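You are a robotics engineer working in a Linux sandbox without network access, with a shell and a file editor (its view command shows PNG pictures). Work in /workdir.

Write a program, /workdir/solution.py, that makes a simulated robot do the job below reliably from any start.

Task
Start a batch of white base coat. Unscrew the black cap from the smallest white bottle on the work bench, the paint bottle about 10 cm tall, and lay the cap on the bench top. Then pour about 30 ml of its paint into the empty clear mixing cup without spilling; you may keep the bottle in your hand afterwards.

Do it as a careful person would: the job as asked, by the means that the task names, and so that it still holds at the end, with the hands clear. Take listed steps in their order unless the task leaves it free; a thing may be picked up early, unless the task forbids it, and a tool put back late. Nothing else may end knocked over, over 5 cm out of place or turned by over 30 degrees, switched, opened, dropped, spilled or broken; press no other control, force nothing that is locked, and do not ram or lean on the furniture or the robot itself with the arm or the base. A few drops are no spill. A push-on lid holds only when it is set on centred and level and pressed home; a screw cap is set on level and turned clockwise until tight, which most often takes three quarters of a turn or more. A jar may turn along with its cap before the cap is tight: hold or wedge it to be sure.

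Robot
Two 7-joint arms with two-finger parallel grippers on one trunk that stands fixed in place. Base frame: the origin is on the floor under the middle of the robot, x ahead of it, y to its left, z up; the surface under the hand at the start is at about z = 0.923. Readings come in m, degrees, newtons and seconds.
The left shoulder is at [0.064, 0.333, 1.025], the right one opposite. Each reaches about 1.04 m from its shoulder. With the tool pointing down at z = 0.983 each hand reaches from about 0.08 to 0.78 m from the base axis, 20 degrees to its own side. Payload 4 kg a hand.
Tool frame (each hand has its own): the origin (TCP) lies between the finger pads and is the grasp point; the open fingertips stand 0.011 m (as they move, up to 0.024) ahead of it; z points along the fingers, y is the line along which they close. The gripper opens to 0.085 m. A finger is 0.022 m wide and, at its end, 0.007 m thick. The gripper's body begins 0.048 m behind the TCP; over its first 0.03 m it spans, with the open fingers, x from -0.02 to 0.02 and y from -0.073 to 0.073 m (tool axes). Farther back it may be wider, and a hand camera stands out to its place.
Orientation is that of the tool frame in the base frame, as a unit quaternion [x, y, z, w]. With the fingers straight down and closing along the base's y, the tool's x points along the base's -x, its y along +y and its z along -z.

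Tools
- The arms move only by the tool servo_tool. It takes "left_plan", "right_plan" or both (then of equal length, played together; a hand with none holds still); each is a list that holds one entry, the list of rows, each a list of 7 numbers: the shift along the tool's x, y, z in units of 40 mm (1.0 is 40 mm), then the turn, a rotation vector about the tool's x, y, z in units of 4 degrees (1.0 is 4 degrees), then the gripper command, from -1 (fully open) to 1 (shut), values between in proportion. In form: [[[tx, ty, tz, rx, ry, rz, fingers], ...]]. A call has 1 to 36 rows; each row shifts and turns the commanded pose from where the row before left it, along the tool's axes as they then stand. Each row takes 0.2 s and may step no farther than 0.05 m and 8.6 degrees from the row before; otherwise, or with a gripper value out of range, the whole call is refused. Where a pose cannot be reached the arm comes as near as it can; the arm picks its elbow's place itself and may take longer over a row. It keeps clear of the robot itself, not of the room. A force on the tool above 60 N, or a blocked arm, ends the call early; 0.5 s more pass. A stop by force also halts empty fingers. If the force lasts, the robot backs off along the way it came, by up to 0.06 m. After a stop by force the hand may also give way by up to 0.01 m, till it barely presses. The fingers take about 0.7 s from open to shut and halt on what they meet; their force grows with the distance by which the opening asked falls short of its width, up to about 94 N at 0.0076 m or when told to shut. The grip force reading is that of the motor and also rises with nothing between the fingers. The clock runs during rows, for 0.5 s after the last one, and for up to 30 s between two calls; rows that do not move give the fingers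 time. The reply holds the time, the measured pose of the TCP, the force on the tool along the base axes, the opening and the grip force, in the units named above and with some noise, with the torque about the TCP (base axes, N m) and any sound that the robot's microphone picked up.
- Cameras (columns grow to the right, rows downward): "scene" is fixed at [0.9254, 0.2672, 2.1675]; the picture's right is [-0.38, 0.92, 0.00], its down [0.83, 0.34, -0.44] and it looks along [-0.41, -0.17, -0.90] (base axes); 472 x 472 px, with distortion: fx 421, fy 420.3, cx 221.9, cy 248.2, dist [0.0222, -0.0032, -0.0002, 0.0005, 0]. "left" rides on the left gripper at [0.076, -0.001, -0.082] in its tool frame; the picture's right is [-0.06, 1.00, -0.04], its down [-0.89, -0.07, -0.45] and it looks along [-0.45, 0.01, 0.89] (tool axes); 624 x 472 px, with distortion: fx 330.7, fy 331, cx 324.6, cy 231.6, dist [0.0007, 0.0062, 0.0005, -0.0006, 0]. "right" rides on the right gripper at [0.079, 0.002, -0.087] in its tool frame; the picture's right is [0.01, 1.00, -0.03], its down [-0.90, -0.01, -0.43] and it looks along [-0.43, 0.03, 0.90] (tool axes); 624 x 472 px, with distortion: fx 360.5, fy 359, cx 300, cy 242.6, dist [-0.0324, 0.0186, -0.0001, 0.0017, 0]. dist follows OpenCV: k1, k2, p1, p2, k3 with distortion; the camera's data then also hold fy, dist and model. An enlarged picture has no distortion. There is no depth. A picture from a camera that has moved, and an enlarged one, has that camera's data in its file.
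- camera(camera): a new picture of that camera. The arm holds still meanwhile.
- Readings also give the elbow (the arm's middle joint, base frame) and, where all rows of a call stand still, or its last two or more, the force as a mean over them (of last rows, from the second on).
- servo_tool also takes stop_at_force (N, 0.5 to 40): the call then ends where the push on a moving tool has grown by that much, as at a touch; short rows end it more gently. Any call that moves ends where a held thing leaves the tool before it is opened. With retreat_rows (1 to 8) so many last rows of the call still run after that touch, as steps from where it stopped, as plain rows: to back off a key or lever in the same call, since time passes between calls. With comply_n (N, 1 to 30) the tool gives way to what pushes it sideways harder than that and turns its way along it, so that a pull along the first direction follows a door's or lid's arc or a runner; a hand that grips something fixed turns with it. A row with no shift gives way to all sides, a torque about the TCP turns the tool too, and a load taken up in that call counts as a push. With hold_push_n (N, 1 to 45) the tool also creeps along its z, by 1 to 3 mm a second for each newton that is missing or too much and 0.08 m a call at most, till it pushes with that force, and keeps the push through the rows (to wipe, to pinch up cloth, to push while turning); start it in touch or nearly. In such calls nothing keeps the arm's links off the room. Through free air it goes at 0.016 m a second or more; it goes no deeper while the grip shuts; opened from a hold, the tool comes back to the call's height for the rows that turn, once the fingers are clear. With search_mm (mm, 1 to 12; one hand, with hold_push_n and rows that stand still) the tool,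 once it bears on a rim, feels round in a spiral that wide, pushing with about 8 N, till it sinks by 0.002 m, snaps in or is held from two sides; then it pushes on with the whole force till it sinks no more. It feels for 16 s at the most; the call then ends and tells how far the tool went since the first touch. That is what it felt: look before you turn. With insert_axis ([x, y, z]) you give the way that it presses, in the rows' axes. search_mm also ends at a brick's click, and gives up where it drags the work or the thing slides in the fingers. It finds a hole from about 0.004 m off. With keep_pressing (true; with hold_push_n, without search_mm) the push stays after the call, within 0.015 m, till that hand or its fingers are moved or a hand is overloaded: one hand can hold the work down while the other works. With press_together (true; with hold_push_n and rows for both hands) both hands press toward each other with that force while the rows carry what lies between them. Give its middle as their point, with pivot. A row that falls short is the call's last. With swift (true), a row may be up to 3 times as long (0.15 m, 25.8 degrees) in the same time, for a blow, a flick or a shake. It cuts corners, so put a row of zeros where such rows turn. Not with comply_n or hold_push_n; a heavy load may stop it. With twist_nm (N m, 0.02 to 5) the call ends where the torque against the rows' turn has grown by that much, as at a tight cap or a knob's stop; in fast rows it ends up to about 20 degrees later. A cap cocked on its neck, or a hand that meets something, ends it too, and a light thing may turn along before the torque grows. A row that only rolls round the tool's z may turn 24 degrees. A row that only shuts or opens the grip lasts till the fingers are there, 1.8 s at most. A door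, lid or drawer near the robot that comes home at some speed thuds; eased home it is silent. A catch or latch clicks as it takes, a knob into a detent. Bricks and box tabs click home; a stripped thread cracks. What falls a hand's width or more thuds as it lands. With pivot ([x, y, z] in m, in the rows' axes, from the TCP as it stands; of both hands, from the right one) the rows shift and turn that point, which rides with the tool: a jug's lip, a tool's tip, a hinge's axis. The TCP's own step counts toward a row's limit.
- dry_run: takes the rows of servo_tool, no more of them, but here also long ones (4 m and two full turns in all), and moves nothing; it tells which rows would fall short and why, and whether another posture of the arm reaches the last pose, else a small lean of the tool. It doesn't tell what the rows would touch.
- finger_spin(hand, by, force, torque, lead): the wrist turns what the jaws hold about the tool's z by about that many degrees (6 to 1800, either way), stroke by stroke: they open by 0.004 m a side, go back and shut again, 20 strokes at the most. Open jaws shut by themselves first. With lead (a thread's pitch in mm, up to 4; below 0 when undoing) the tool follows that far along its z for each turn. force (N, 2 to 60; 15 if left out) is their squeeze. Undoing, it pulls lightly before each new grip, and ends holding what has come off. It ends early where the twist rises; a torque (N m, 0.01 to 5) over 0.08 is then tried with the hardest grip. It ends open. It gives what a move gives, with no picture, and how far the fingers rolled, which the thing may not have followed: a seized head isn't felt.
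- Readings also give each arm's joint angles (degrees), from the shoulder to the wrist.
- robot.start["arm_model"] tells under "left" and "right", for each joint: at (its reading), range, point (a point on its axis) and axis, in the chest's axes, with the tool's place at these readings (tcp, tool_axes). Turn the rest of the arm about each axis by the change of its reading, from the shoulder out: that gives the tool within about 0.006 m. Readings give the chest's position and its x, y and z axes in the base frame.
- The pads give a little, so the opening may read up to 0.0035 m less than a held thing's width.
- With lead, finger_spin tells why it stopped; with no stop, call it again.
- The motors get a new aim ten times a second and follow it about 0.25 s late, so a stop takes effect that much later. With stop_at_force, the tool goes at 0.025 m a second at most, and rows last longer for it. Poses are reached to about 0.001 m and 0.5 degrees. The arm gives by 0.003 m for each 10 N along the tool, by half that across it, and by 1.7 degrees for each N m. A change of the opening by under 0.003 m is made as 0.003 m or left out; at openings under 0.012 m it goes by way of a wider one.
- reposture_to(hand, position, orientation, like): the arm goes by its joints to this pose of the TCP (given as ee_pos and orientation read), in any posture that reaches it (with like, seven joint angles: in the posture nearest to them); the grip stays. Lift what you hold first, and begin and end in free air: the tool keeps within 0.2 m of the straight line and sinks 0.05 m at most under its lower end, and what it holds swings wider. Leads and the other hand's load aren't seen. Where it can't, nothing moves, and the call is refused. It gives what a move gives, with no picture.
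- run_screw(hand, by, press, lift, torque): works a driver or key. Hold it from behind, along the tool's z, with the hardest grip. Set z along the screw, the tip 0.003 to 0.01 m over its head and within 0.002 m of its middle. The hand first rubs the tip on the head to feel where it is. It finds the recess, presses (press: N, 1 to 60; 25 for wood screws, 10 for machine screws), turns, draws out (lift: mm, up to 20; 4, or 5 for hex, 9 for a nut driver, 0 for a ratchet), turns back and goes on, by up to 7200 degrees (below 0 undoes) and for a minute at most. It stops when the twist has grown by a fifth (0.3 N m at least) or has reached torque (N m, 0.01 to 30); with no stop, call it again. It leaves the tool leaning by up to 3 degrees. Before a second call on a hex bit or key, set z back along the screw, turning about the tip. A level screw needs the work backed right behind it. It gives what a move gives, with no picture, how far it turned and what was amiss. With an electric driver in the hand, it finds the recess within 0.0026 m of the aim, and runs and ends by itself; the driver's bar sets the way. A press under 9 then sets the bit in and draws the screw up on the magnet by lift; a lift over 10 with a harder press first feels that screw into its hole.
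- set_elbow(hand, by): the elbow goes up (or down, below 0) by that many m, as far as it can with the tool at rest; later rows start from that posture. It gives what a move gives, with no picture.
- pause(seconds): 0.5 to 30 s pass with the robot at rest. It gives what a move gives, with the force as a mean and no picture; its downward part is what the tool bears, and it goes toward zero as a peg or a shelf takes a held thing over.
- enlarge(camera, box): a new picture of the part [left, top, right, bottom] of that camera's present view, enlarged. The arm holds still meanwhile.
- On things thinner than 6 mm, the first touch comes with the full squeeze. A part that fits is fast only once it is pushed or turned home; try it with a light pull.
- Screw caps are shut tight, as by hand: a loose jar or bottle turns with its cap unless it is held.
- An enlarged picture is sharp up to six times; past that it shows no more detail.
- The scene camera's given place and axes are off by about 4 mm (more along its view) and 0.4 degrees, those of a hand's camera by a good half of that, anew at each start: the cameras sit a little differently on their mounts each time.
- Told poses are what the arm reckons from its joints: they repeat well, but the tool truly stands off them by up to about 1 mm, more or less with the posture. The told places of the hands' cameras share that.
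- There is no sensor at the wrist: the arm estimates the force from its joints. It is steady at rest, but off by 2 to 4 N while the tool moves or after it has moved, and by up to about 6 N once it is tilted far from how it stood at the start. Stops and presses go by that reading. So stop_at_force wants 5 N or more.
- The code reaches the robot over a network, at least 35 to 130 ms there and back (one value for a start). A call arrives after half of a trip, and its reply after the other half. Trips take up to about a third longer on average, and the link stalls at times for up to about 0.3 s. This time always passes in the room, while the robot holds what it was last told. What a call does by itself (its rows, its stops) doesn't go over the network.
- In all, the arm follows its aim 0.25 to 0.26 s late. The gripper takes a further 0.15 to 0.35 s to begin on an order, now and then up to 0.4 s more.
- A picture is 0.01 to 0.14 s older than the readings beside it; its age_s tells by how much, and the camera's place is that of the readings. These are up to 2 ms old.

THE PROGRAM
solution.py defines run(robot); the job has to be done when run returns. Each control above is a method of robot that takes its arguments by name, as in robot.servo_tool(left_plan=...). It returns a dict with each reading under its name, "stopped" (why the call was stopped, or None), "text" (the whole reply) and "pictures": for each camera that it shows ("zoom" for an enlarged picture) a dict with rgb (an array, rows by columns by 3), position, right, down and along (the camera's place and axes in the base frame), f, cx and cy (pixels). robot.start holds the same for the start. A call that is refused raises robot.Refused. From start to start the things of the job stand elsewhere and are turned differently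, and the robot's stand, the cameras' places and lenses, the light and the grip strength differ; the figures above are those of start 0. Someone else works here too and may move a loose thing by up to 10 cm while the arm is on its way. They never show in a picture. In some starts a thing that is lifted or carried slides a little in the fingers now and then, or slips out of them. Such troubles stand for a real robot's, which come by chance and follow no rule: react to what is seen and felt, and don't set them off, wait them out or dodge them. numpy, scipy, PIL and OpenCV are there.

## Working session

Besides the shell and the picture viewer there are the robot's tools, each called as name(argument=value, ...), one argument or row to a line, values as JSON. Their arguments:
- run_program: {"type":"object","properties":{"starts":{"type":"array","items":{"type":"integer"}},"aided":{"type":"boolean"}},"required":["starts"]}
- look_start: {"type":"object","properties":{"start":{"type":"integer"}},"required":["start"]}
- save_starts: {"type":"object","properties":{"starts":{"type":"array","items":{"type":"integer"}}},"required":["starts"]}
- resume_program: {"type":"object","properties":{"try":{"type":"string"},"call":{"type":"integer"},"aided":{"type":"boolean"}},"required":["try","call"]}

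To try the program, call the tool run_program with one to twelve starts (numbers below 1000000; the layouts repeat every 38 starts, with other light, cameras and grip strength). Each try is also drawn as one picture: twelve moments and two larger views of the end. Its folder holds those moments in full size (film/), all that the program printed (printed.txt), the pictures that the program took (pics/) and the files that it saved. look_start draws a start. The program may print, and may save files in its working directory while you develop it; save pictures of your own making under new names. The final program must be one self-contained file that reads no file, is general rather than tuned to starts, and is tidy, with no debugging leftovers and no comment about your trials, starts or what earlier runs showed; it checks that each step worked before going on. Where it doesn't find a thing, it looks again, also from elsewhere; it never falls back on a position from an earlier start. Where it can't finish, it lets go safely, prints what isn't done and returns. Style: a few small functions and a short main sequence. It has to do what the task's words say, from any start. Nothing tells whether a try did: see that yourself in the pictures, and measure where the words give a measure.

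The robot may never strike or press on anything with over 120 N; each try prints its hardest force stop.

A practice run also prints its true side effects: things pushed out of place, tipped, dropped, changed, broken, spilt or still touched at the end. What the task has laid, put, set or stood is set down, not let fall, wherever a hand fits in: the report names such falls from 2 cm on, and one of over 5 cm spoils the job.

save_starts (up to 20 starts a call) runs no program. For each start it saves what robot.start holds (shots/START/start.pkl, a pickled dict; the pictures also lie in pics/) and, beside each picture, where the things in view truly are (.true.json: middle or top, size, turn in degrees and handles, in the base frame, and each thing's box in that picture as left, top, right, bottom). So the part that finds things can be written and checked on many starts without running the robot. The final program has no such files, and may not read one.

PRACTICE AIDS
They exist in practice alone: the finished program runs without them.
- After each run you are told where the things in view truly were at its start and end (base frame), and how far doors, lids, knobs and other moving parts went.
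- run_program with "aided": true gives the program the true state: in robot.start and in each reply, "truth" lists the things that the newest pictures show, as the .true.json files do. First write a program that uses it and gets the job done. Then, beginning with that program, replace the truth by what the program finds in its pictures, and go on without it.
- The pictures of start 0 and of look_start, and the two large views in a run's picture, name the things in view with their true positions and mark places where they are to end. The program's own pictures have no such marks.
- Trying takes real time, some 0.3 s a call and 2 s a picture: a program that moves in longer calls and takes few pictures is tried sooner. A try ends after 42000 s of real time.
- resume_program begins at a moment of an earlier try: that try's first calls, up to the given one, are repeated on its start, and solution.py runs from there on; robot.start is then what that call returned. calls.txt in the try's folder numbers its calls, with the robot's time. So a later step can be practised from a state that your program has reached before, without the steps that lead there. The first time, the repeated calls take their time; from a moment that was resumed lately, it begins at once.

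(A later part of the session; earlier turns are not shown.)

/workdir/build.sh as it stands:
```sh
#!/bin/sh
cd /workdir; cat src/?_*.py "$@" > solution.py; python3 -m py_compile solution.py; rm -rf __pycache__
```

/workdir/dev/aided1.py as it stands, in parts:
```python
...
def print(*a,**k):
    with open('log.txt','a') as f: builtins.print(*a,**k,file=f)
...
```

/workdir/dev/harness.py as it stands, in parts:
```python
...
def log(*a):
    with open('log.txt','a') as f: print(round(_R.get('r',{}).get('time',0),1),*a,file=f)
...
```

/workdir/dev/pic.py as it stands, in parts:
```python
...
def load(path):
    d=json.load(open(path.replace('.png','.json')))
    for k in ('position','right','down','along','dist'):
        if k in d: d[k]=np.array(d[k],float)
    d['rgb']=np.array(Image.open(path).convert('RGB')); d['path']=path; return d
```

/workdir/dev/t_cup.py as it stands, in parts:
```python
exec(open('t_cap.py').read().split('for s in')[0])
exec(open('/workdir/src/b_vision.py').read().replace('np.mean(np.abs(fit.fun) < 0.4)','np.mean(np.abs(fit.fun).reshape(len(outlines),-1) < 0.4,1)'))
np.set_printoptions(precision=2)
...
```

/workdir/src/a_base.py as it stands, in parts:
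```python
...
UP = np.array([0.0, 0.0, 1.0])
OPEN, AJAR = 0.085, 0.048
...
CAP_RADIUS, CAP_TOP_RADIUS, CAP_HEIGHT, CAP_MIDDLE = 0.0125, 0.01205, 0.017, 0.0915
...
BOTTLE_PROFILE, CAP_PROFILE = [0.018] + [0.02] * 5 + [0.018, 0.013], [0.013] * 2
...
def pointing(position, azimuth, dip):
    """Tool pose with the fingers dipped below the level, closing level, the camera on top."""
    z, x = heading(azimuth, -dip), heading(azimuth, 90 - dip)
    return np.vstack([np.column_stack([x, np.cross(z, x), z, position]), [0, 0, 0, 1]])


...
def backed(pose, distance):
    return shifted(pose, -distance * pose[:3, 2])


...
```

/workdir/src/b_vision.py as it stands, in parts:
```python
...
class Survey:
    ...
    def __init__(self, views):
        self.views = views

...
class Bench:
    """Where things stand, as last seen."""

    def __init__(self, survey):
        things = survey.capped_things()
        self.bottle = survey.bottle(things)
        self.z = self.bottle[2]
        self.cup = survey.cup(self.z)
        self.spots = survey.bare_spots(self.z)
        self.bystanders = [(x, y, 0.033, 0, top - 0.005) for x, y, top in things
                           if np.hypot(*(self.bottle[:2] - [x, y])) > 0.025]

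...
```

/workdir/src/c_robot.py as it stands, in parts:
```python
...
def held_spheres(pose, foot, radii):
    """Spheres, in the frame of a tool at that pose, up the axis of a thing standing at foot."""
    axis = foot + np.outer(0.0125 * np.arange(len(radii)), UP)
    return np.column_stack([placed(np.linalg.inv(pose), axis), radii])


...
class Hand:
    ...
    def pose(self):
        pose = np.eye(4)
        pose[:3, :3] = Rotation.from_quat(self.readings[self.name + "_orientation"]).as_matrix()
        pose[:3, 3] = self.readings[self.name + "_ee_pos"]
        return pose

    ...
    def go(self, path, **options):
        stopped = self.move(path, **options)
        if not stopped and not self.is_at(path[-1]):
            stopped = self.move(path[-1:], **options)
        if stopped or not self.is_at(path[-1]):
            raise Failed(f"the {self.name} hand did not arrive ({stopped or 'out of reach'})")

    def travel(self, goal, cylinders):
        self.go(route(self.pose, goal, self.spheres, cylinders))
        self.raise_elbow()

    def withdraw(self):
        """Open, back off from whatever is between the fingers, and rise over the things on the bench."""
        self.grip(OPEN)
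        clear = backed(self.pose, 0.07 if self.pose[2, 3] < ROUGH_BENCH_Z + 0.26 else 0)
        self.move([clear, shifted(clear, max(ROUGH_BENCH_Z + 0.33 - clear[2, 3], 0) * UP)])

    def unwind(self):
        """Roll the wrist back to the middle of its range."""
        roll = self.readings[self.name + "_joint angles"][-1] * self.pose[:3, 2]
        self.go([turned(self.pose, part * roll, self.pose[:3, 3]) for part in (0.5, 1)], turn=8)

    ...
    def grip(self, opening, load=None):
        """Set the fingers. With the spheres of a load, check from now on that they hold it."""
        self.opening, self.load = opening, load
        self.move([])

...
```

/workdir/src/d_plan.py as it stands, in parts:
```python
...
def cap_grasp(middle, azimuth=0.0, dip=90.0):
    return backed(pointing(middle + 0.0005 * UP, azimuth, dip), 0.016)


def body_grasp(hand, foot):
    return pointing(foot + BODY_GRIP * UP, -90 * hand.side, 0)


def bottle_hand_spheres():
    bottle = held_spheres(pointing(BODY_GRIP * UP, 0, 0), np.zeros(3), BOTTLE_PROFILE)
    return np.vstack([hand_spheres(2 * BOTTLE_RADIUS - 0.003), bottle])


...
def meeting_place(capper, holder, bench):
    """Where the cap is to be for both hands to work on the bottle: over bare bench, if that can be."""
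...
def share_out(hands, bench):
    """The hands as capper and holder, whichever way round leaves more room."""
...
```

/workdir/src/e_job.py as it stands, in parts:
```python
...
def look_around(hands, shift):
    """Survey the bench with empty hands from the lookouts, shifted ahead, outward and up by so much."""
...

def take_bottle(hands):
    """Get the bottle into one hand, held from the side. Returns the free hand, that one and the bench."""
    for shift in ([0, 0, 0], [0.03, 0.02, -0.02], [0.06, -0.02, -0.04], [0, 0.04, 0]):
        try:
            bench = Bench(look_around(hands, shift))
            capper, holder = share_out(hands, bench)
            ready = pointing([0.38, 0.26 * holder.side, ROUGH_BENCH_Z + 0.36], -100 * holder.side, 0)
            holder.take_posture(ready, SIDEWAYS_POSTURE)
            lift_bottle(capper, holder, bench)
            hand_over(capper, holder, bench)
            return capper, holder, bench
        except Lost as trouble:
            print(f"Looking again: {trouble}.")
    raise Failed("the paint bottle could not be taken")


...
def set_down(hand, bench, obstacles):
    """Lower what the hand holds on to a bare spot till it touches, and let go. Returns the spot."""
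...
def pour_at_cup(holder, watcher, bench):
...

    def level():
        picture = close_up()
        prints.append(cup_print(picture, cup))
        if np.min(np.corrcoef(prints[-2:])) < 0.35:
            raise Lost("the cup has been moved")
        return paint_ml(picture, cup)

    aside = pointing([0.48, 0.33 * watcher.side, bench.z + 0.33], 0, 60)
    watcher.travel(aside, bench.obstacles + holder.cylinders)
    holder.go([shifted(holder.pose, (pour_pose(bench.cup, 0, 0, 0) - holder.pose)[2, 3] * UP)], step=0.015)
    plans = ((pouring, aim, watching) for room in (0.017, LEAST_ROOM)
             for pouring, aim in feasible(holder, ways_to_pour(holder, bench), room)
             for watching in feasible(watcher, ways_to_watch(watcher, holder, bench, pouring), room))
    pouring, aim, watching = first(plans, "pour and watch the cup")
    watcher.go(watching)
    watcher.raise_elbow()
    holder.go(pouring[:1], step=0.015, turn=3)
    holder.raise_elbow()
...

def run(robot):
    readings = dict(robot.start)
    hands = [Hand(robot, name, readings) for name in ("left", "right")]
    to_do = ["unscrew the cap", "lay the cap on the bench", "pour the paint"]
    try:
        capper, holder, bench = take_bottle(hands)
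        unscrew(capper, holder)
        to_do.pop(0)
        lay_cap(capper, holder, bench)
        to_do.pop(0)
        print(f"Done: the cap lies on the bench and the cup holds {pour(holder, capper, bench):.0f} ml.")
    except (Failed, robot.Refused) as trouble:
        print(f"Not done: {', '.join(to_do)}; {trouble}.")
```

```bash
cd /workdir/runs && grep -v truth 012_start2/log.txt | tail -8; grep -A4 finger_spin 011_start2/log.txt; grep -h -A3 -B1 finger_spin 012_start{9,13,14}/log.txt;  grep -v truth 012_start9/log.txt | grep -v servo_tool | cut -c1-150 | sed -n '16,$p'; python3 -c "
import pickle;s=pickle.load(open('../shots/2/start.pkl','rb'));print([j['range'] for j in s['arm_model']['left']['joints']] if 'joints' in s['arm_model']['left'] else s['arm_model']['left'].keys())"
```

```text
80.7     servo_tool left [0.5011 0.0607 1.1577] tilt 89.7 gap 0.048 [ 21  32 -25  45  14 105 -39] elbow 1.3829 
82.3     servo_tool left [0.5012 0.0605 1.1577] tilt 89.7 gap 0.0244 [ 21  32 -25  45  14 105 -39] elbow 1.3829 
124.9     finger_spin left [0.4996 0.0611 1.168 ] tilt 90.0 gap 0.0244 [  37   30   12   44   -6  106 -158] elbow 1.3881 it has come off its thread and is still held
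125.9     servo_tool left [0.4996 0.0611 1.1681] tilt 90.1 gap 0.0244 [  37   30   12   44   -6  106 -158] elbow 1.388 
126.8     servo_tool left [0.4991 0.0608 1.2026] tilt 90.0 gap 0.0244 [  36   33   12   32   -7  115 -158] elbow 1.377 
128.9     servo_tool left [0.4987 0.0613 1.2022] tilt 90.8 gap 0.0244 [  48   35   52   34  -30  118 -175] elbow 1.3649 
129.7     servo_tool left [0.4974 0.0625 1.2011] tilt 91.0 gap 0.0244 [  50   36   58   36  -34  118 -175] elbow 1.3631 
129.7 unscrew RAISED Failed('the left hand did not arrive (out of reach)')
123.5     finger_spin left [0.4997 0.0604 1.1658] tilt 89.9 gap 0.0244 [  37   30   12   44   -6  106 -158] elbow 1.3871 it has come off its thread and is still held
124.5     servo_tool left [0.4997 0.0604 1.166 ] tilt 90.0 gap 0.0244 [  37   30   12   44   -6  106 -158] elbow 1.3871 
130.9     servo_tool left [0.5001 0.058  1.1933] tilt 89.9 gap 0.024 [ 28  33  -9  34   6 113 -34] elbow 1.3781 
130.9 unscrew None
133.7     servo_tool right [ 0.4993 -0.0907  1.0757] tilt 0.1 gap 0.0328 [-39  53 -49 105 116 -63 -42] elbow 1.2819 
83.5     servo_tool right [0.3982 0.0007 1.149 ] tilt 90.1 gap 0.0241 [ 35  24 -17  58   7  99 -49] elbow 1.4099 
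111.2     finger_spin right [0.4003 0.0001 1.1585] tilt 89.5 gap 0.0241 [ 17  33 -60  55  29 106 165] elbow 1.3809 it has come off its thread and is still held
112.3     servo_tool right [0.4003 0.0001 1.1585] tilt 89.5 gap 0.0241 [ 17  33 -60  55  29 106 165] elbow 1.3809 
113.3     servo_tool right [ 0.4003 -0.0003  1.1939] tilt 89.5 gap 0.0241 [ 21  33 -59  46  30 113 167] elbow 1.379 
118.3     servo_tool right [0.4006 0.     1.1934] tilt 90.5 gap 0.0241 [ 33  27 -23  46  10 109  12] elbow 1.402 
--
80.3     servo_tool right [ 0.5012 -0.0794  1.1439] tilt 90.0 gap 0.0243 [ 28  28  -3  51   2 101 -31] elbow 1.396 
106.6     finger_spin right [ 0.501  -0.0801  1.1533] tilt 90.5 gap 0.0243 [ 11  33 -43  49  23 104 157] elbow 1.381 it has come off its thread and is still held
107.5     servo_tool right [ 0.501  -0.0801  1.1534] tilt 90.5 gap 0.0243 [ 11  33 -43  49  23 104 157] elbow 1.381 
108.5     servo_tool right [ 0.5003 -0.0805  1.1887] tilt 90.5 gap 0.0243 [ 14  34 -42  39  24 112 158] elbow 1.376 
113.0     servo_tool right [ 0.5007 -0.0799  1.1886] tilt 89.5 gap 0.0243 [ 25  30 -12  40   6 110   9] elbow 1.3889 
--
83.8     servo_tool right [0.4196 0.0601 1.1367] tilt 90.1 gap 0.0244 [ 43  33 -11  45   6 102 -51] elbow 1.3791 
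111.0     finger_spin right [0.421  0.0604 1.1456] tilt 90.2 gap 0.0244 [ 30  38 -49  42  30 107 158] elbow 1.358 it has come off its thread and is still held
112.0     servo_tool right [0.421  0.0604 1.1457] tilt 90.2 gap 0.0244 [ 30  38 -49  42  30 107 158] elbow 1.358 
113.0     servo_tool right [0.4199 0.0606 1.1815] tilt 90.2 gap 0.0244 [ 35  40 -47  32  31 115 160] elbow 1.3521 
118.0     servo_tool right [0.4203 0.0611 1.1809] tilt 89.8 gap 0.0239 [ 41  36 -19  32  12 113   8] elbow 1.3671 
72.3 slide_seen 0.008000000000000021
78.2 hand_over None
80.5 slide_seen -0.0024999999999999883
111.2     finger_spin right [0.4003 0.0001 1.1585] tilt 89.5 gap 0.0241 [ 17  33 -60  55  29 106 165] elbow 1.3809 it has come off its thread and is s
118.3 unscrew None
121.0 choose ways_to_set_down right [{'yaw': 20}, 0.031, True]
129.7 set_down [ 0.4195 -0.      0.9258]
129.7 fit_cap (array([ 0.4195, -0.0002,  0.9335]), 0.9777777777777777)
137.3 choose ways_to_pour left [{'yaw': 60, 'swing': 0}, 0.022, True]
137.3 choose ways_to_watch right [{'yaw': 40, 'squint': 0, 'distance': 0.31}, 0.065, True]
145.3 fit_cup (array([0.299 , 0.0118, 0.9245]), 0.7722222222222223)
145.3 paint_ml 0.0
158.2 paint_ml 0.0
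161.3 paint_ml 0.0
164.4 paint_ml 0.0
167.8 paint_ml 0.0
170.9 paint_ml 0.0
174.3 paint_ml 4.065431281009008
177.6 paint_ml 7.894521580636865
180.7 paint_ml 11.175053421809617
184.1 paint_ml 18.25387590689253
189.5 paint_ml 22.202999188687766
193.6 paint_ml 25.303976589572102
198.9 paint_ml 26.48590078134155
202.8 paint_ml 27.974902303331145
208.0 paint_ml 28.717231594710952
dict_keys(['at', 'range', 'point', 'axis', 'slides', 'tcp', 'tool_axes'])
```

View /workdir/runs/012_start9/film.png

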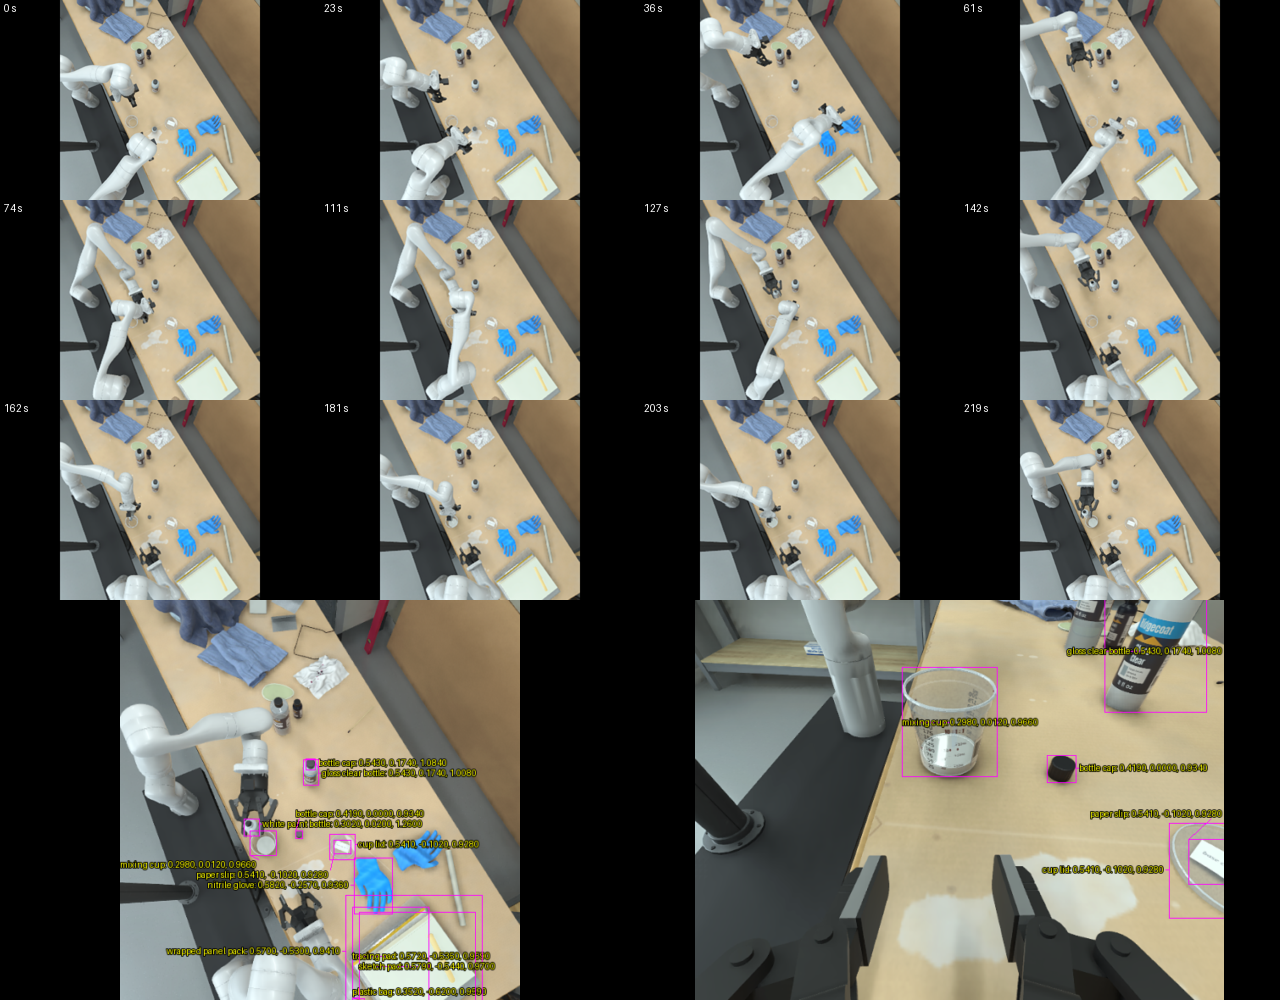

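```bash
cd /workdir && cat > dev/ed.py <<'E'
def sub(f,a,b):
    s=open(f).read(); assert s.count(a)==1,(f,a,s.count(a)); open(f,'w').write(s.replace(a,b))
E
python3 - <<'E'
exec(open('dev/ed.py').read())
sub('src/c_robot.py','roll = self.readings[self.name + "_joint angles"][-1] * self.pose[:3, 2]','roll = -self.side * self.readings[self.name + "_joint angles"][-1] * self.pose[:3, 2]')
sub('src/b_vision.py','''    def __init__(self, survey):
        things = survey''','''    def __init__(self):
        self.bottle = self.cup = self.z = None
        self.spots, self.bystanders = [], []

    def update(self, survey):
        things = survey''')
sub('src/e_job.py','''def take_bottle(hands):
    """Get the bottle into one hand, held from the side. Returns the free hand, that one and the bench."""''','''def take_bottle(hands, bench):
    """Get the bottle into one hand, held from the side, and put that hand last in the list."""''')
sub('src/e_job.py','''            bench = Bench(look_around(hands, shift))
            capper, holder = share_out(hands, bench)
''','''            bench.update(look_around(hands, shift))
            capper, holder = hands[:] = share_out(hands, bench)
''')
sub('src/e_job.py','''            return capper, holder, bench
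''','''            return
''')
sub('src/e_job.py','''def run(robot):''','''def hand_back(capper, holder, bench):
    """Take the bottle by its top again, since the hand at its side cannot get down to the bench."""
    capper.withdraw()
    capper.travel(standby(capper, bench), bench.obstacles + holder.cylinders)
    foot = meeting_place(capper, holder, bench) - CAP_MIDDLE * UP
    holder.travel(body_grasp(holder, foot), bench.obstacles + capper.cylinders)
    grasp = cap_grasp(foot + CAP_MIDDLE * UP)
    capper.travel(backed(grasp, 0.07), bench.obstacles + holder.cylinders)
    capper.go([grasp])
    capper.grip(0, held_spheres(grasp, foot, BOTTLE_PROFILE))
    holder.grip(OPEN)
    holder.go([backed(holder.pose, 0.15)])


def put_away(capper, holder, bench):
    """Stand on the bench whatever the hands still hold."""
    while capper.laden or holder.laden:
        if not capper.laden:
            hand_back(capper, holder, bench)
        set_down(capper, bench, bench.obstacles + holder.cylinders)
    capper.withdraw()


def run(robot):''')
sub('src/e_job.py','''    aside = pointing([0.48, 0.33 * watcher.side, bench.z + 0.33], 0, 60)
    watcher.travel(aside, bench.obstacles + holder.cylinders)
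''','''    watcher.travel(standby(watcher, bench), bench.obstacles + holder.cylinders)
''')
sub('src/d_plan.py','''def bottle_hand_spheres():''','''def standby(hand, bench):
    return pointing([0.48, 0.33 * hand.side, bench.z + 0.33], 0, 60)


def bottle_hand_spheres():''')
sub('src/e_job.py','''    to_do = ["unscrew''','''    bench = Bench()
    to_do = ["unscrew''')
sub('src/e_job.py','''        capper, holder, bench = take_bottle(hands)
''','''        take_bottle(hands, bench)
        capper, holder = hands
''')
sub('src/e_job.py','''{trouble}.")

'''[:-1]+'' if False else '''        print(f"Not done: {', '.join(to_do)}; {trouble}.")
''','''        print(f"Not done: {', '.join(to_do)}; {trouble}.")
        with suppress(Failed, robot.Refused):
            put_away(*hands, bench)
''')
E
./build.sh dev/harness.py
cat > dev/rep.py <<'E'
import sys,glob,re,os
for d in sorted(glob.glob('/workdir/runs/%s_*'%sys.argv[1]),key=lambda s:int(s.split('start')[1])):
    L=[l.rstrip() for l in open(d+'/log.txt')]
    ch=[re.sub(r"[\[\]{}']|ways_to_|, True",'',l.split('choose ')[1]) for l in L if 'choose' in l]
    ch=[re.sub(r'(\w)\w*: ',r'\1',c).replace(',','').replace(' right',' R').replace(' left',' L') for c in ch]
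    g=lambda k,f:[f(l) for l in L if ' '+k+' ' in l and 'RAISED' not in l]
    print(os.path.basename(d),'|'.join(ch))
    print('    cap',g('fit_cap',lambda l:round(float(l.split(',')[-1][:-1]),2)),'slide',g('slide_seen',lambda l:round(1000*float(l.split()[-1]))),'cup',g('fit_cup',lambda l:round(float(l.split(',')[-1][:-1]),2)),'ml',' '.join(g('paint_ml',lambda l:'%.0f'%float(l.split()[-1]))),[l for l in L if 'RAISED' in l] or '')
E
```

```text
(no output)
```

run_program(
  starts=[38,39,40,41,42,43,44,45,46,48,49,50],
  aided=true,
)

```text
start 38: the program ran to its end; ended at 221 s after 111 calls; force stops 0; side effects: none; picture: runs/013_start38/film.png
truly, at the start (base frame, m): white paint bottle middle [0.422, -0.179, 0.971], turned -167.0 degrees; work bench top top [0.569, 0.144, 0.923], turned -90.0 degrees; mixing cup middle [0.388, -0.031, 0.964], turned -59.0 degrees; bottle cap middle [0.544, 0.173, 1.082], turned -120.0 degrees; bottle cap middle [0.422, -0.179, 1.015], turned -167.0 degrees; gloss clear bottle middle [0.544, 0.173, 1.006], turned -120.0 degrees; nitrile glove middle [0.557, -0.273, 0.933]; paper slip middle [0.525, -0.116, 0.926], its own corners [[0.497, -0.105, 0.925], [0.53, -0.145, 0.925], [0.552, -0.127, 0.925], [0.519, -0.087, 0.925]], 100% lying open; cup lid middle [0.525, -0.116, 0.926], turned -90.0 degrees; bottle cap middle [0.537, 0.386, 1.119], turned -74.0 degrees; tracing pad middle [0.531, -0.544, 0.961], turned -81.0 degrees; sketch pad middle [0.538, -0.556, 0.972], turned -83.0 degrees; plastic bag middle [0.305, -0.621, 0.956]; wrapped panel pack middle [0.529, -0.544, 0.94], turned -84.0 degrees; reducer bottle middle [0.537, 0.386, 1.024], turned -74.0 degrees; stir stick middle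 [0.626, -0.558, 0.982], turned -93.0 degrees
truly, at the end (base frame, m): white paint bottle middle [0.39, -0.024, 1.256], turned -169.0 degrees; work bench top top [0.569, 0.144, 0.923], turned -90.0 degrees; mixing cup middle [0.388, -0.031, 0.964], turned -59.0 degrees; paper slip middle [0.525, -0.116, 0.926], its own corners [[0.497, -0.105, 0.925], [0.53, -0.145, 0.925], [0.552, -0.127, 0.925], [0.519, -0.087, 0.925]], 100% lying open; cup lid middle [0.525, -0.116, 0.926], turned -90.0 degrees; nitrile glove middle [0.557, -0.273, 0.933]; bottle cap middle [0.544, 0.173, 1.082], turned -120.0 degrees; bottle cap middle [0.34, 0.08, 0.931], turned 131.0 degrees; gloss clear bottle middle [0.544, 0.173, 1.006], turned -120.0 degrees; tracing pad middle [0.531, -0.544, 0.961], turned -81.0 degrees; sketch pad middle [0.538, -0.556, 0.972], turned -83.0 degrees; wrapped panel pack middle [0.529, -0.544, 0.94], turned -84.0 degrees; nitrile glove middle [0.751, -0.256, 0.934]; plastic bag middle [0.305, -0.621, 0.956]; stir stick middle [0.626, -0.558, 0.982], turned -93.0 degrees
Done: the cap lies on the bench and the cup holds 29 ml.

start 39: the program ran to its end; ended at 217 s after 108 calls; force stops 0; side effects: none; picture: runs/013_start39/film.png
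truly, at the start (base frame, m): white paint bottle middle [0.433, 0.042, 0.971], turned -40.0 degrees; work bench top top [0.648, -0.088, 0.923], turned 94.0 degrees; mixing cup middle [0.817, -0.081, 0.964], turned -95.0 degrees; bottle cap middle [0.433, 0.042, 1.015], turned -40.0 degrees; cotton swab middle [0.416, -0.185, 0.925], turned 165.0 degrees; nitrile glove middle [0.44, 0.299, 0.934]; bottle cap middle [0.681, -0.092, 1.082], turned 108.0 degrees; bottle cap middle [0.697, -0.304, 1.119], turned 58.0 degrees; bottle cap middle [0.618, -0.374, 1.015], turned 78.0 degrees; masking film roll middle [0.384, 0.451, 0.933], turned 162.0 degrees; gloss clear bottle middle [0.681, -0.092, 1.006], turned 108.0 degrees; candy paint bottle middle [0.618, -0.374, 0.971], turned 78.0 degrees; paper towel middle [0.457, -0.47, 0.934], its own corners [[0.562, -0.516, 0.93], [0.517, -0.382, 0.927], [0.351, -0.418, 0.924], [0.401, -0.562, 0.923]], 82% lying open; reducer bottle middle [0.697, -0.304, 1.024], turned 58.0 degrees; nitrile glove middle [0.633, 0.328, 0.934]; paper slip middle [0.675, 0.173, 0.926], its own corners [[0.703, 0.164, 0.925], [0.668, 0.202, 0.925], [0.647, 0.182, 0.925], [0.683, 0.145, 0.925]], 100% lying open
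truly, at the end (base frame, m): white paint bottle middle [0.818, -0.066, 1.244], turned -69.0 degrees; work bench top top [0.648, -0.088, 0.923], turned 94.0 degrees; mixing cup middle [0.817, -0.081, 0.964], turned -95.0 degrees; gloss clear bottle middle [0.681, -0.092, 1.006], turned 108.0 degrees; bottle cap middle [0.681, -0.092, 1.082], turned 108.0 degrees; reducer bottle middle [0.697, -0.304, 1.024], turned 58.0 degrees; bottle cap middle [0.697, -0.304, 1.119], turned 58.0 degrees; bottle cap middle [0.618, -0.374, 1.015], turned 78.0 degrees; candy paint bottle middle [0.618, -0.374, 0.971], turned 78.0 degrees; cotton swab middle [0.416, -0.185, 0.925], turned 165.0 degrees; bottle cap middle [0.381, -0.019, 0.931], turned 139.0 degrees; sanding pad middle [0.673, -0.456, 0.925], turned 176.0 degrees; paper slip middle [0.675, 0.173, 0.926], its own corners [[0.703, 0.164, 0.925], [0.668, 0.202, 0.925], [0.647, 0.182, 0.925], [0.683, 0.145, 0.925]], 100% lying open; cup lid middle [0.675, 0.173, 0.926], turned 94.0 degrees; paper towel middle [0.457, -0.47, 0.934], its own corners [[0.562, -0.516, 0.93], [0.517, -0.382, 0.927], [0.351, -0.418, 0.924], [0.401, -0.562, 0.923]], 82% lying open
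truly, parts that move: right glasses arm turns from 84 (shut) to 0 (open) degrees: -0 at the start, -0 to -0 on the way, -0 at the end
Done: the cap lies on the bench and the cup holds 29 ml.

start 40: the program ran to its end; ended at 231 s after 113 calls; force stops 0; side effects: none; picture: runs/013_start40/film.png
truly, at the start (base frame, m): white paint bottle middle [0.636, 0.061, 0.969], turned 167.0 degrees; work bench top top [0.699, 0.154, 0.92], turned -93.0 degrees; mixing cup middle [0.808, -0.044, 0.961], turned 149.0 degrees; bottle cap middle [0.656, 0.165, 1.079], turned -100.0 degrees; bottle cap middle [0.636, 0.061, 1.012], turned 167.0 degrees; gloss clear bottle middle [0.656, 0.165, 1.003], turned -100.0 degrees; bottle cap middle [0.669, 0.385, 1.116], turned -103.0 degrees; paper slip middle [0.641, -0.103, 0.923], its own corners [[0.615, -0.091, 0.922], [0.646, -0.132, 0.922], [0.668, -0.115, 0.922], [0.637, -0.074, 0.922]], 100% lying open; cup lid middle [0.641, -0.103, 0.923], turned -93.0 degrees; nitrile glove middle [0.665, -0.261, 0.931]; reducer bottle middle [0.669, 0.385, 1.022], turned -103.0 degrees
truly, at the end (base frame, m): white paint bottle middle [0.81, -0.052, 1.253], turned 83.0 degrees; work bench top top [0.699, 0.154, 0.92], turned -93.0 degrees; mixing cup middle [0.808, -0.044, 0.961], turned 149.0 degrees; gloss clear bottle middle [0.656, 0.165, 1.003], turned -100.0 degrees; bottle cap middle [0.656, 0.165, 1.079], turned -100.0 degrees; paper slip middle [0.641, -0.103, 0.923], its own corners [[0.615, -0.091, 0.922], [0.646, -0.132, 0.922], [0.668, -0.115, 0.922], [0.637, -0.074, 0.922]], 100% lying open; cup lid middle [0.641, -0.103, 0.923], turned -93.0 degrees; nitrile glove middle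 [0.665, -0.261, 0.931]; reducer bottle middle [0.669, 0.385, 1.022], turned -103.0 degrees; nitrile glove middle [0.861, -0.255, 0.932]; bottle cap middle [0.669, 0.385, 1.116], turned -103.0 degrees; bottle cap middle [0.76, 0.417, 1.012], turned -118.0 degrees; candy paint bottle middle [0.76, 0.417, 0.969], turned -118.0 degrees; cotton swab middle [0.946, 0.313, 0.922], turned -25.0 degrees
Done: the cap lies on the bench and the cup holds 30 ml.

start 41: the program ran to its end; ended at 233 s after 114 calls; force stops 0; side effects: none; picture: runs/013_start41/film.png
truly, at the start (base frame, m): white paint bottle middle [0.405, 0.021, 0.966], turned 15.0 degrees; work bench top top [0.552, 0.131, 0.917], turned -89.0 degrees; mixing cup middle [0.396, 0.212, 0.959], turned -10.0 degrees; bottle cap middle [0.405, 0.021, 1.009], turned 15.0 degrees; bottle cap middle [0.52, 0.141, 1.076], turned -31.0 degrees; bottle cap middle [0.514, 0.361, 1.113], turned -123.0 degrees; gloss clear bottle middle [0.52, 0.141, 1.0], turned -31.0 degrees; reducer bottle middle [0.514, 0.361, 1.019], turned -123.0 degrees; paper slip middle [0.514, -0.129, 0.92], its own corners [[0.486, -0.119, 0.92], [0.52, -0.158, 0.92], [0.541, -0.139, 0.92], [0.507, -0.1, 0.92]], 100% lying open; cup lid middle [0.514, -0.129, 0.921], turned -89.0 degrees; nitrile glove middle [0.549, -0.285, 0.928]; bottle cap middle [0.588, 0.403, 1.009], turned -60.0 degrees; candy paint bottle middle [0.588, 0.403, 0.966], turned -60.0 degrees
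truly, at the end (base frame, m): white paint bottle middle [0.396, 0.198, 1.239], turned 43.0 degrees; work bench top top [0.552, 0.131, 0.917], turned -89.0 degrees; mixing cup middle [0.396, 0.212, 0.959], turned -10.0 degrees; bottle cap middle [0.52, 0.141, 1.076], turned -31.0 degrees; reducer bottle middle [0.514, 0.361, 1.019], turned -123.0 degrees; bottle cap middle [0.514, 0.361, 1.113], turned -123.0 degrees; gloss clear bottle middle [0.52, 0.141, 1.0], turned -31.0 degrees; bottle cap middle [0.588, 0.403, 1.009], turned -60.0 degrees; sanding pad middle [0.547, 0.507, 0.919], turned -69.0 degrees; candy paint bottle middle [0.588, 0.403, 0.966], turned -60.0 degrees; bottle cap middle [0.401, -0.059, 0.926], turned 28.0 degrees; light towel middle [0.506, 0.724, 0.924], its own corners [[0.347, 0.799, 0.919], [0.49, 0.58, 0.919], [0.679, 0.655, 0.919], [0.552, 0.872, 0.929]], 52% lying open; cotton swab middle [0.704, 0.231, 0.919], turned 4.0 degrees
Done: the cap lies on the bench and the cup holds 29 ml.

start 42: the program ran to its end; ended at 293 s after 145 calls; force stops 0; side effects: none; picture: runs/013_start42/film.png
truly, at the start (base frame, m): white paint bottle middle [0.73, -0.064, 0.974], turned -25.0 degrees; work bench top top [0.584, 0.114, 0.926], turned -95.0 degrees; mixing cup middle [0.389, -0.029, 0.967], turned 23.0 degrees; bottle cap middle [0.555, 0.146, 1.084], turned -138.0 degrees; gloss clear bottle middle [0.555, 0.146, 1.008], turned -138.0 degrees; bottle cap middle [0.569, 0.341, 1.121], turned -143.0 degrees; paper slip middle [0.519, -0.141, 0.929], its own corners [[0.492, -0.127, 0.928], [0.522, -0.17, 0.928], [0.545, -0.154, 0.928], [0.515, -0.111, 0.928]], 100% lying open; cup lid middle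 [0.519, -0.141, 0.929], turned -95.0 degrees; reducer bottle middle [0.569, 0.341, 1.027], turned -143.0 degrees; nitrile glove middle [0.538, -0.3, 0.936]
truly, at the end (base frame, m): white paint bottle middle [0.39, -0.02, 1.259], turned -43.0 degrees; work bench top top [0.584, 0.114, 0.926], turned -95.0 degrees; mixing cup middle [0.389, -0.029, 0.967], turned 23.0 degrees; paper slip middle [0.519, -0.141, 0.929], its own corners [[0.492, -0.127, 0.928], [0.522, -0.17, 0.928], [0.545, -0.154, 0.928], [0.515, -0.111, 0.928]], 100% lying open; cup lid middle [0.519, -0.141, 0.929], turned -95.0 degrees; nitrile glove middle [0.538, -0.3, 0.936]; bottle cap middle [0.555, 0.146, 1.084], turned -138.0 degrees; bottle cap middle [0.359, 0.101, 0.934], turned -94.0 degrees; gloss clear bottle middle [0.555, 0.146, 1.008], turned -138.0 degrees; tracing pad middle [0.491, -0.575, 0.964], turned -87.0 degrees; wrapped panel pack middle [0.489, -0.568, 0.943], turned -89.0 degrees; nitrile glove middle [0.734, -0.299, 0.937]; sketch pad middle [0.497, -0.585, 0.974], turned -89.0 degrees; plastic bag middle [0.26, -0.627, 0.959]; bottle cap middle [0.569, 0.341, 1.121], turned -143.0 degrees; stir stick middle [0.581, -0.597, 0.983], turned -99.0 degrees
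Looking again: the right hand has lost what it held.
Done: the cap lies on the bench and the cup holds 30 ml.

start 43: the program ran to its end; ended at 225 s after 117 calls; force stops 0; side effects: none; picture: runs/013_start43/film.png
truly, at the start (base frame, m): white paint bottle middle [0.406, -0.134, 0.961], turned -167.0 degrees; work bench top top [0.546, 0.148, 0.913], turned -90.0 degrees; mixing cup middle [0.689, 0.113, 0.954], turned 3.0 degrees; bottle cap middle [0.523, 0.16, 1.072], turned -118.0 degrees; bottle cap middle [0.406, -0.134, 1.005], turned -167.0 degrees; gloss clear bottle middle [0.523, 0.16, 0.996], turned -118.0 degrees; bottle cap middle [0.522, 0.374, 1.109], turned -101.0 degrees; paper slip middle [0.503, -0.111, 0.916], its own corners [[0.476, -0.101, 0.915], [0.509, -0.14, 0.915], [0.53, -0.122, 0.915], [0.497, -0.083, 0.915]], 100% lying open; cup lid middle [0.503, -0.111, 0.916], turned -90.0 degrees; nitrile glove middle [0.536, -0.268, 0.923]; reducer bottle middle [0.522, 0.374, 1.014], turned -101.0 degrees; bottle cap middle [0.583, 0.421, 1.005], turned -156.0 degrees
truly, at the end (base frame, m): white paint bottle middle [0.693, 0.122, 1.245], turned 173.0 degrees; work bench top top [0.546, 0.148, 0.913], turned -90.0 degrees; mixing cup middle [0.689, 0.113, 0.954], turned 3.0 degrees; paper slip middle [0.503, -0.111, 0.916], its own corners [[0.476, -0.101, 0.915], [0.509, -0.14, 0.915], [0.53, -0.122, 0.915], [0.497, -0.083, 0.915]], 100% lying open; cup lid middle [0.503, -0.111, 0.916], turned -90.0 degrees; nitrile glove middle [0.73, -0.251, 0.924]; bottle cap middle [0.523, 0.16, 1.072], turned -118.0 degrees; nitrile glove middle [0.536, -0.268, 0.923]; gloss clear bottle middle [0.523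, 0.16, 0.996], turned -118.0 degrees; bottle cap middle [0.379, -0.041, 0.921], turned 25.0 degrees; bottle cap middle [0.522, 0.374, 1.109], turned -101.0 degrees; cotton swab middle [0.698, 0.235, 0.914], turned 11.0 degrees; masking film roll middle [0.777, -0.407, 0.922], turned -22.0 degrees; reducer bottle middle [0.522, 0.374, 1.014], turned -101.0 degrees; bottle cap middle [0.583, 0.421, 1.005], turned -156.0 degrees; candy paint bottle middle [0.583, 0.421, 0.961], turned -156.0 degrees
Done: the cap lies on the bench and the cup holds 29 ml.

start 44: the program ran to its end; ended at 211 s after 105 calls; force stops 0; side effects: none; picture: runs/013_start44/film.png
truly, at the start (base frame, m): white paint bottle middle [0.412, -0.071, 0.967], turned 129.0 degrees; work bench top top [0.566, 0.147, 0.919], turned -91.0 degrees; mixing cup middle [0.359, 0.098, 0.96], turned -101.0 degrees; bottle cap middle [0.535, 0.163, 1.078], turned -90.0 degrees; bottle cap middle [0.412, -0.071, 1.011], turned 129.0 degrees; gloss clear bottle middle [0.535, 0.163, 1.002], turned -90.0 degrees; bottle cap middle [0.529, 0.371, 1.115], turned -29.0 degrees; paper slip middle [0.517, -0.112, 0.922], its own corners [[0.489, -0.1, 0.921], [0.522, -0.141, 0.921], [0.544, -0.123, 0.921], [0.511, -0.083, 0.921]], 100% lying open; cup lid middle [0.517, -0.112, 0.922], turned -91.0 degrees; nitrile glove middle [0.546, -0.269, 0.93]; reducer bottle middle [0.529, 0.371, 1.02], turned -29.0 degrees
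truly, at the end (base frame, m): white paint bottle middle [0.363, 0.105, 1.251], turned 101.0 degrees; work bench top top [0.566, 0.147, 0.919], turned -91.0 degrees; mixing cup middle [0.359, 0.098, 0.96], turned -101.0 degrees; bottle cap middle [0.339, -0.04, 0.927], turned -36.0 degrees; paper slip middle [0.517, -0.112, 0.922], its own corners [[0.489, -0.1, 0.921], [0.522, -0.141, 0.921], [0.544, -0.123, 0.921], [0.511, -0.083, 0.921]], 100% lying open; cup lid middle [0.517, -0.112, 0.922], turned -91.0 degrees; bottle cap middle [0.535, 0.163, 1.078], turned -90.0 degrees; nitrile glove middle [0.546, -0.269, 0.93]; gloss clear bottle middle [0.535, 0.163, 1.002], turned -90.0 degrees; bottle cap middle [0.529, 0.371, 1.115], turned -29.0 degrees; reducer bottle middle [0.529, 0.371, 1.02], turned -29.0 degrees; nitrile glove middle [0.741, -0.257, 0.93]
Done: the cap lies on the bench and the cup holds 29 ml.

start 45: the program ran to its end; ended at 225 s after 114 calls; force stops 0; side effects: none; picture: runs/013_start45/film.png
truly, at the start (base frame, m): white paint bottle middle [0.728, -0.154, 0.961], turned -44.0 degrees; work bench top top [0.581, 0.148, 0.912], turned -91.0 degrees; mixing cup middle [0.717, 0.099, 0.953], turned 75.0 degrees; bottle cap middle [0.535, 0.177, 1.071], turned -109.0 degrees; gloss clear bottle middle [0.535, 0.177, 0.995], turned -109.0 degrees; paper slip middle [0.533, -0.111, 0.915], its own corners [[0.506, -0.099, 0.914], [0.539, -0.14, 0.914], [0.561, -0.122, 0.914], [0.528, -0.082, 0.914]], 100% lying open; cup lid middle [0.533, -0.111, 0.915], turned -91.0 degrees; bottle cap middle [0.554, 0.386, 1.108], turned -134.0 degrees; nitrile glove middle [0.564, -0.268, 0.923]; reducer bottle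 middle [0.554, 0.386, 1.014], turned -134.0 degrees; bottle cap middle [0.728, -0.154, 1.004], turned -44.0 degrees
truly, at the end (base frame, m): white paint bottle middle [0.718, 0.108, 1.246], turned -46.0 degrees; work bench top top [0.581, 0.148, 0.912], turned -91.0 degrees; mixing cup middle [0.717, 0.099, 0.953], turned 75.0 degrees; paper slip middle [0.533, -0.111, 0.915], its own corners [[0.506, -0.099, 0.914], [0.539, -0.14, 0.914], [0.561, -0.122, 0.914], [0.528, -0.082, 0.914]], 100% lying open; cup lid middle [0.533, -0.111, 0.915], turned -91.0 degrees; nitrile glove middle [0.759, -0.254, 0.924]; nitrile glove middle [0.564, -0.268, 0.923]; bottle cap middle [0.535, 0.177, 1.071], turned -109.0 degrees; gloss clear bottle middle [0.535, 0.177, 0.995], turned -109.0 degrees; bottle cap middle [0.38, -0.041, 0.921], turned 168.0 degrees; masking film roll middle [0.802, -0.411, 0.921], turned -23.0 degrees; cotton swab middle [0.812, 0.305, 0.914], turned -39.0 degrees; reducer bottle middle [0.554, 0.386, 1.014], turned -134.0 degrees; candy paint bottle middle [0.623, 0.42, 0.961], turned -128.0 degrees
Done: the cap lies on the bench and the cup holds 30 ml.

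start 46: the program ran to its end; ended at 224 s after 114 calls; force stops 0; side effects: none; picture: runs/013_start46/film.png
truly, at the start (base frame, m): white paint bottle middle [0.744, -0.212, 0.978], turned -164.0 degrees; work bench top top [0.55, 0.103, 0.929], turned -91.0 degrees; mixing cup middle [0.382, -0.096, 0.97], turned 42.0 degrees; bottle cap middle [0.515, 0.112, 1.088], turned -75.0 degrees; gloss clear bottle middle [0.515, 0.112, 1.012], turned -75.0 degrees; bottle cap middle [0.514, 0.335, 1.125], turned -124.0 degrees; nitrile glove middle [0.535, -0.313, 0.94]; paper slip middle [0.504, -0.156, 0.932], its own corners [[0.476, -0.145, 0.931], [0.509, -0.185, 0.931], [0.531, -0.167, 0.931], [0.498, -0.127, 0.931]], 100% lying open; cup lid middle [0.504, -0.156, 0.933], turned -91.0 degrees; reducer bottle middle [0.514, 0.335, 1.031], turned -124.0 degrees; tracing pad middle [0.508, -0.585, 0.965], turned -82.0 degrees; sketch pad middle [0.514, -0.595, 0.975], turned -84.0 degrees; wrapped panel pack middle [0.505, -0.585, 0.946], turned -85.0 degrees; bottle cap middle [0.595, 0.369, 1.021], turned -126.0 degrees; plastic bag middle [0.281, -0.661, 0.963]
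truly, at the end (base frame, m): white paint bottle middle [0.379, -0.087, 1.263], turned -152.0 degrees; work bench top top [0.55, 0.103, 0.929], turned -91.0 degrees; mixing cup middle [0.382, -0.096, 0.97], turned 42.0 degrees; nitrile glove middle [0.535, -0.313, 0.94]; paper slip middle [0.504, -0.156, 0.932], its own corners [[0.476, -0.145, 0.931], [0.509, -0.185, 0.931], [0.531, -0.167, 0.931], [0.498, -0.127, 0.931]], 100% lying open; cup lid middle [0.504, -0.156, 0.933], turned -91.0 degrees; bottle cap middle [0.515, 0.112, 1.088], turned -75.0 degrees; bottle cap middle [0.48, -0.04, 0.938], turned 26.0 degrees; gloss clear bottle middle [0.515, 0.112, 1.012], turned -75.0 degrees; tracing pad middle [0.508, -0.585, 0.965], turned -82.0 degrees; sketch pad middle [0.514, -0.595, 0.975], turned -84.0 degrees; wrapped panel pack middle [0.505, -0.585, 0.946], turned -85.0 degrees; plastic bag middle [0.281, -0.661, 0.963]; nitrile glove middle [0.73, -0.298, 0.941]; stir stick middle [0.598, -0.599, 0.984], turned -94.0 degrees
Done: the cap lies on the bench and the cup holds 30 ml.

start 48: the program ran to its end; ended at 230 s after 96 calls; force stops 1, the hardest at 61 N; side effects: none; picture: runs/013_start48/film.png
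truly, at the start (base frame, m): white paint bottle middle [0.402, -0.209, 0.96], turned 111.0 degrees; work bench top top [0.603, 0.113, 0.912], turned -94.0 degrees; mixing cup middle [0.676, 0.098, 0.953], turned -124.0 degrees; bottle cap middle [0.402, -0.209, 1.004], turned 111.0 degrees; bottle cap middle [0.576, 0.146, 1.071], turned -81.0 degrees; gloss clear bottle middle [0.576, 0.146, 0.995], turned -81.0 degrees; bottle cap middle [0.573, 0.346, 1.108], turned -46.0 degrees; nitrile glove middle [0.567, -0.302, 0.923]; reducer bottle middle [0.573, 0.346, 1.013], turned -46.0 degrees; paper slip middle [0.544, -0.144, 0.915], its own corners [[0.517, -0.131, 0.914], [0.548, -0.173, 0.914], [0.571, -0.156, 0.914], [0.54, -0.114, 0.914]], 100% lying open; cup lid middle [0.544, -0.144, 0.915], turned -94.0 degrees; tracing pad middle [0.525, -0.576, 0.949], turned -86.0 degrees; plastic bag middle [0.296, -0.636, 0.946]; sketch pad middle [0.532, -0.586, 0.96], turned -87.0 degrees; wrapped panel pack middle [0.524, -0.572, 0.929], turned -87.0 degrees
truly, at the end (base frame, m): white paint bottle middle [0.46, 0.0, 1.091], turned 168.0 degrees; work bench top top [0.603, 0.113, 0.912], turned -94.0 degrees; mixing cup middle [0.676, 0.098, 0.953], turned -124.0 degrees; bottle cap middle [0.441, -0.039, 0.92], turned 155.0 degrees; bottle cap middle [0.576, 0.146, 1.071], turned -81.0 degrees; gloss clear bottle middle [0.576, 0.146, 0.995], turned -81.0 degrees; paper slip middle [0.544, -0.144, 0.915], its own corners [[0.517, -0.131, 0.914], [0.548, -0.173, 0.914], [0.571, -0.156, 0.914], [0.54, -0.114, 0.914]], 100% lying open; cup lid middle [0.544, -0.144, 0.915], turned -94.0 degrees; nitrile glove middle [0.567, -0.302, 0.923]; bottle cap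 middle [0.586, 0.342, 1.108], turned -66.0 degrees; reducer bottle middle [0.586, 0.342, 1.013], turned -67.0 degrees; bottle cap middle [0.663, 0.381, 1.004], turned -165.0 degrees; candy paint bottle middle [0.663, 0.381, 0.96], turned -165.0 degrees; nitrile glove middle [0.763, -0.297, 0.923]
Looking again: the left hand has lost what it held.
Not done: pour the paint; the left hand did not arrive (stopped in row 2 (left hand): the force on the tool passed its limit at 61 N (the readings are from after the stop); the commanded pose is now the measured one).

start 49: the program ran to its end; ended at 192 s after 73 calls; force stops 0; side effects: candy was pushed out of place; candy is still touched; picture: runs/013_start49/film.png
truly, at the start (base frame, m): white paint bottle middle [0.406, -0.072, 0.967], turned -107.0 degrees; work bench top top [0.589, 0.099, 0.919], turned -86.0 degrees; mixing cup middle [0.727, 0.095, 0.96], turned 54.0 degrees; bottle cap middle [0.406, -0.072, 1.011], turned -107.0 degrees; bottle cap middle [0.566, 0.121, 1.078], turned -99.0 degrees; bottle cap middle [0.534, 0.328, 1.115], turned -75.0 degrees; gloss clear bottle middle [0.566, 0.121, 1.002], turned -99.0 degrees; reducer bottle middle [0.534, 0.328, 1.02], turned -75.0 degrees; paper slip middle [0.565, -0.163, 0.922], its own corners [[0.537, -0.154, 0.921], [0.573, -0.191, 0.921], [0.593, -0.172, 0.921], [0.557, -0.134, 0.921]], 100% lying open; cup lid middle [0.565, -0.163, 0.922], turned -86.0 degrees; bottle cap middle [0.623, 0.374, 1.011], turned -90.0 degrees; nitrile glove middle [0.609, -0.317, 0.93]; candy paint bottle middle [0.623, 0.374, 0.967], turned -90.0 degrees
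truly, at the end (base frame, m): white paint bottle middle [0.406, -0.072, 0.967], turned -107.0 degrees; work bench top top [0.589, 0.099, 0.919], turned -86.0 degrees; mixing cup middle [0.727, 0.095, 0.96], turned 54.0 degrees; candy paint bottle middle [0.377, -0.09, 1.108], turned 0.0 degrees; bottle cap middle [0.406, -0.072, 1.011], turned -107.0 degrees; bottle cap middle [0.377, -0.093, 1.152], turned 70.0 degrees; bottle cap middle [0.566, 0.121, 1.078], turned -99.0 degrees; paper slip middle [0.565, -0.163, 0.922], its own corners [[0.537, -0.154, 0.921], [0.573, -0.191, 0.921], [0.593, -0.172, 0.921], [0.557, -0.134, 0.921]], 100% lying open; cup lid middle [0.565, -0.163, 0.922], turned -86.0 degrees; gloss clear bottle middle [0.566, 0.121, 1.002], turned -99.0 degrees; nitrile glove middle [0.609, -0.317, 0.93]; bottle cap middle [0.534, 0.328, 1.115], turned -75.0 degrees; reducer bottle middle [0.534, 0.328, 1.02], turned -75.0 degrees
truly, parts that move: right glasses arm turns from 84 (shut) to 0 (open) degrees: 0 at the start, 0 to 0 on the way, 0 at the end
Not done: unscrew the cap, lay the cap on the bench, pour the paint; the left hand did not arrive (out of reach).

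start 50: the program ran to its end; ended at 222 s after 114 calls; force stops 0; side effects: none; picture: runs/013_start50/film.png
truly, at the start (base frame, m): white paint bottle middle [0.702, -0.012, 0.966], turned 33.0 degrees; work bench top top [0.908, 0.069, 0.918], turned -96.0 degrees; mixing cup middle [0.614, 0.048, 0.959], turned -34.0 degrees; bottle cap middle [0.702, -0.012, 1.01], turned 33.0 degrees
truly, at the end (base frame, m): white paint bottle middle [0.61, 0.057, 1.252], turned 95.0 degrees; work bench top top [0.908, 0.069, 0.918], turned -96.0 degrees; mixing cup middle [0.614, 0.048, 0.959], turned -34.0 degrees; bottle cap middle [0.6, -0.099, 0.926], turned -117.0 degrees; paper slip middle [0.836, -0.184, 0.921], its own corners [[0.81, -0.17, 0.92], [0.838, -0.214, 0.92], [0.862, -0.198, 0.92], [0.833, -0.155, 0.92]], 100% lying open; cup lid middle [0.836, -0.184, 0.921], turned -96.0 degrees; bottle cap middle [0.865, 0.094, 1.077], turned -153.0 degrees; gloss clear bottle middle [0.865, 0.094, 1.001], turned -153.0 degrees; nitrile glove middle [0.85, -0.344, 0.929]; bottle cap middle [0.89, 0.302, 1.114], turned -148.0 degrees; reducer bottle middle [0.89, 0.302, 1.019], turned -148.0 degrees
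Done: the cap lies on the bench and the cup holds 29 ml.
```

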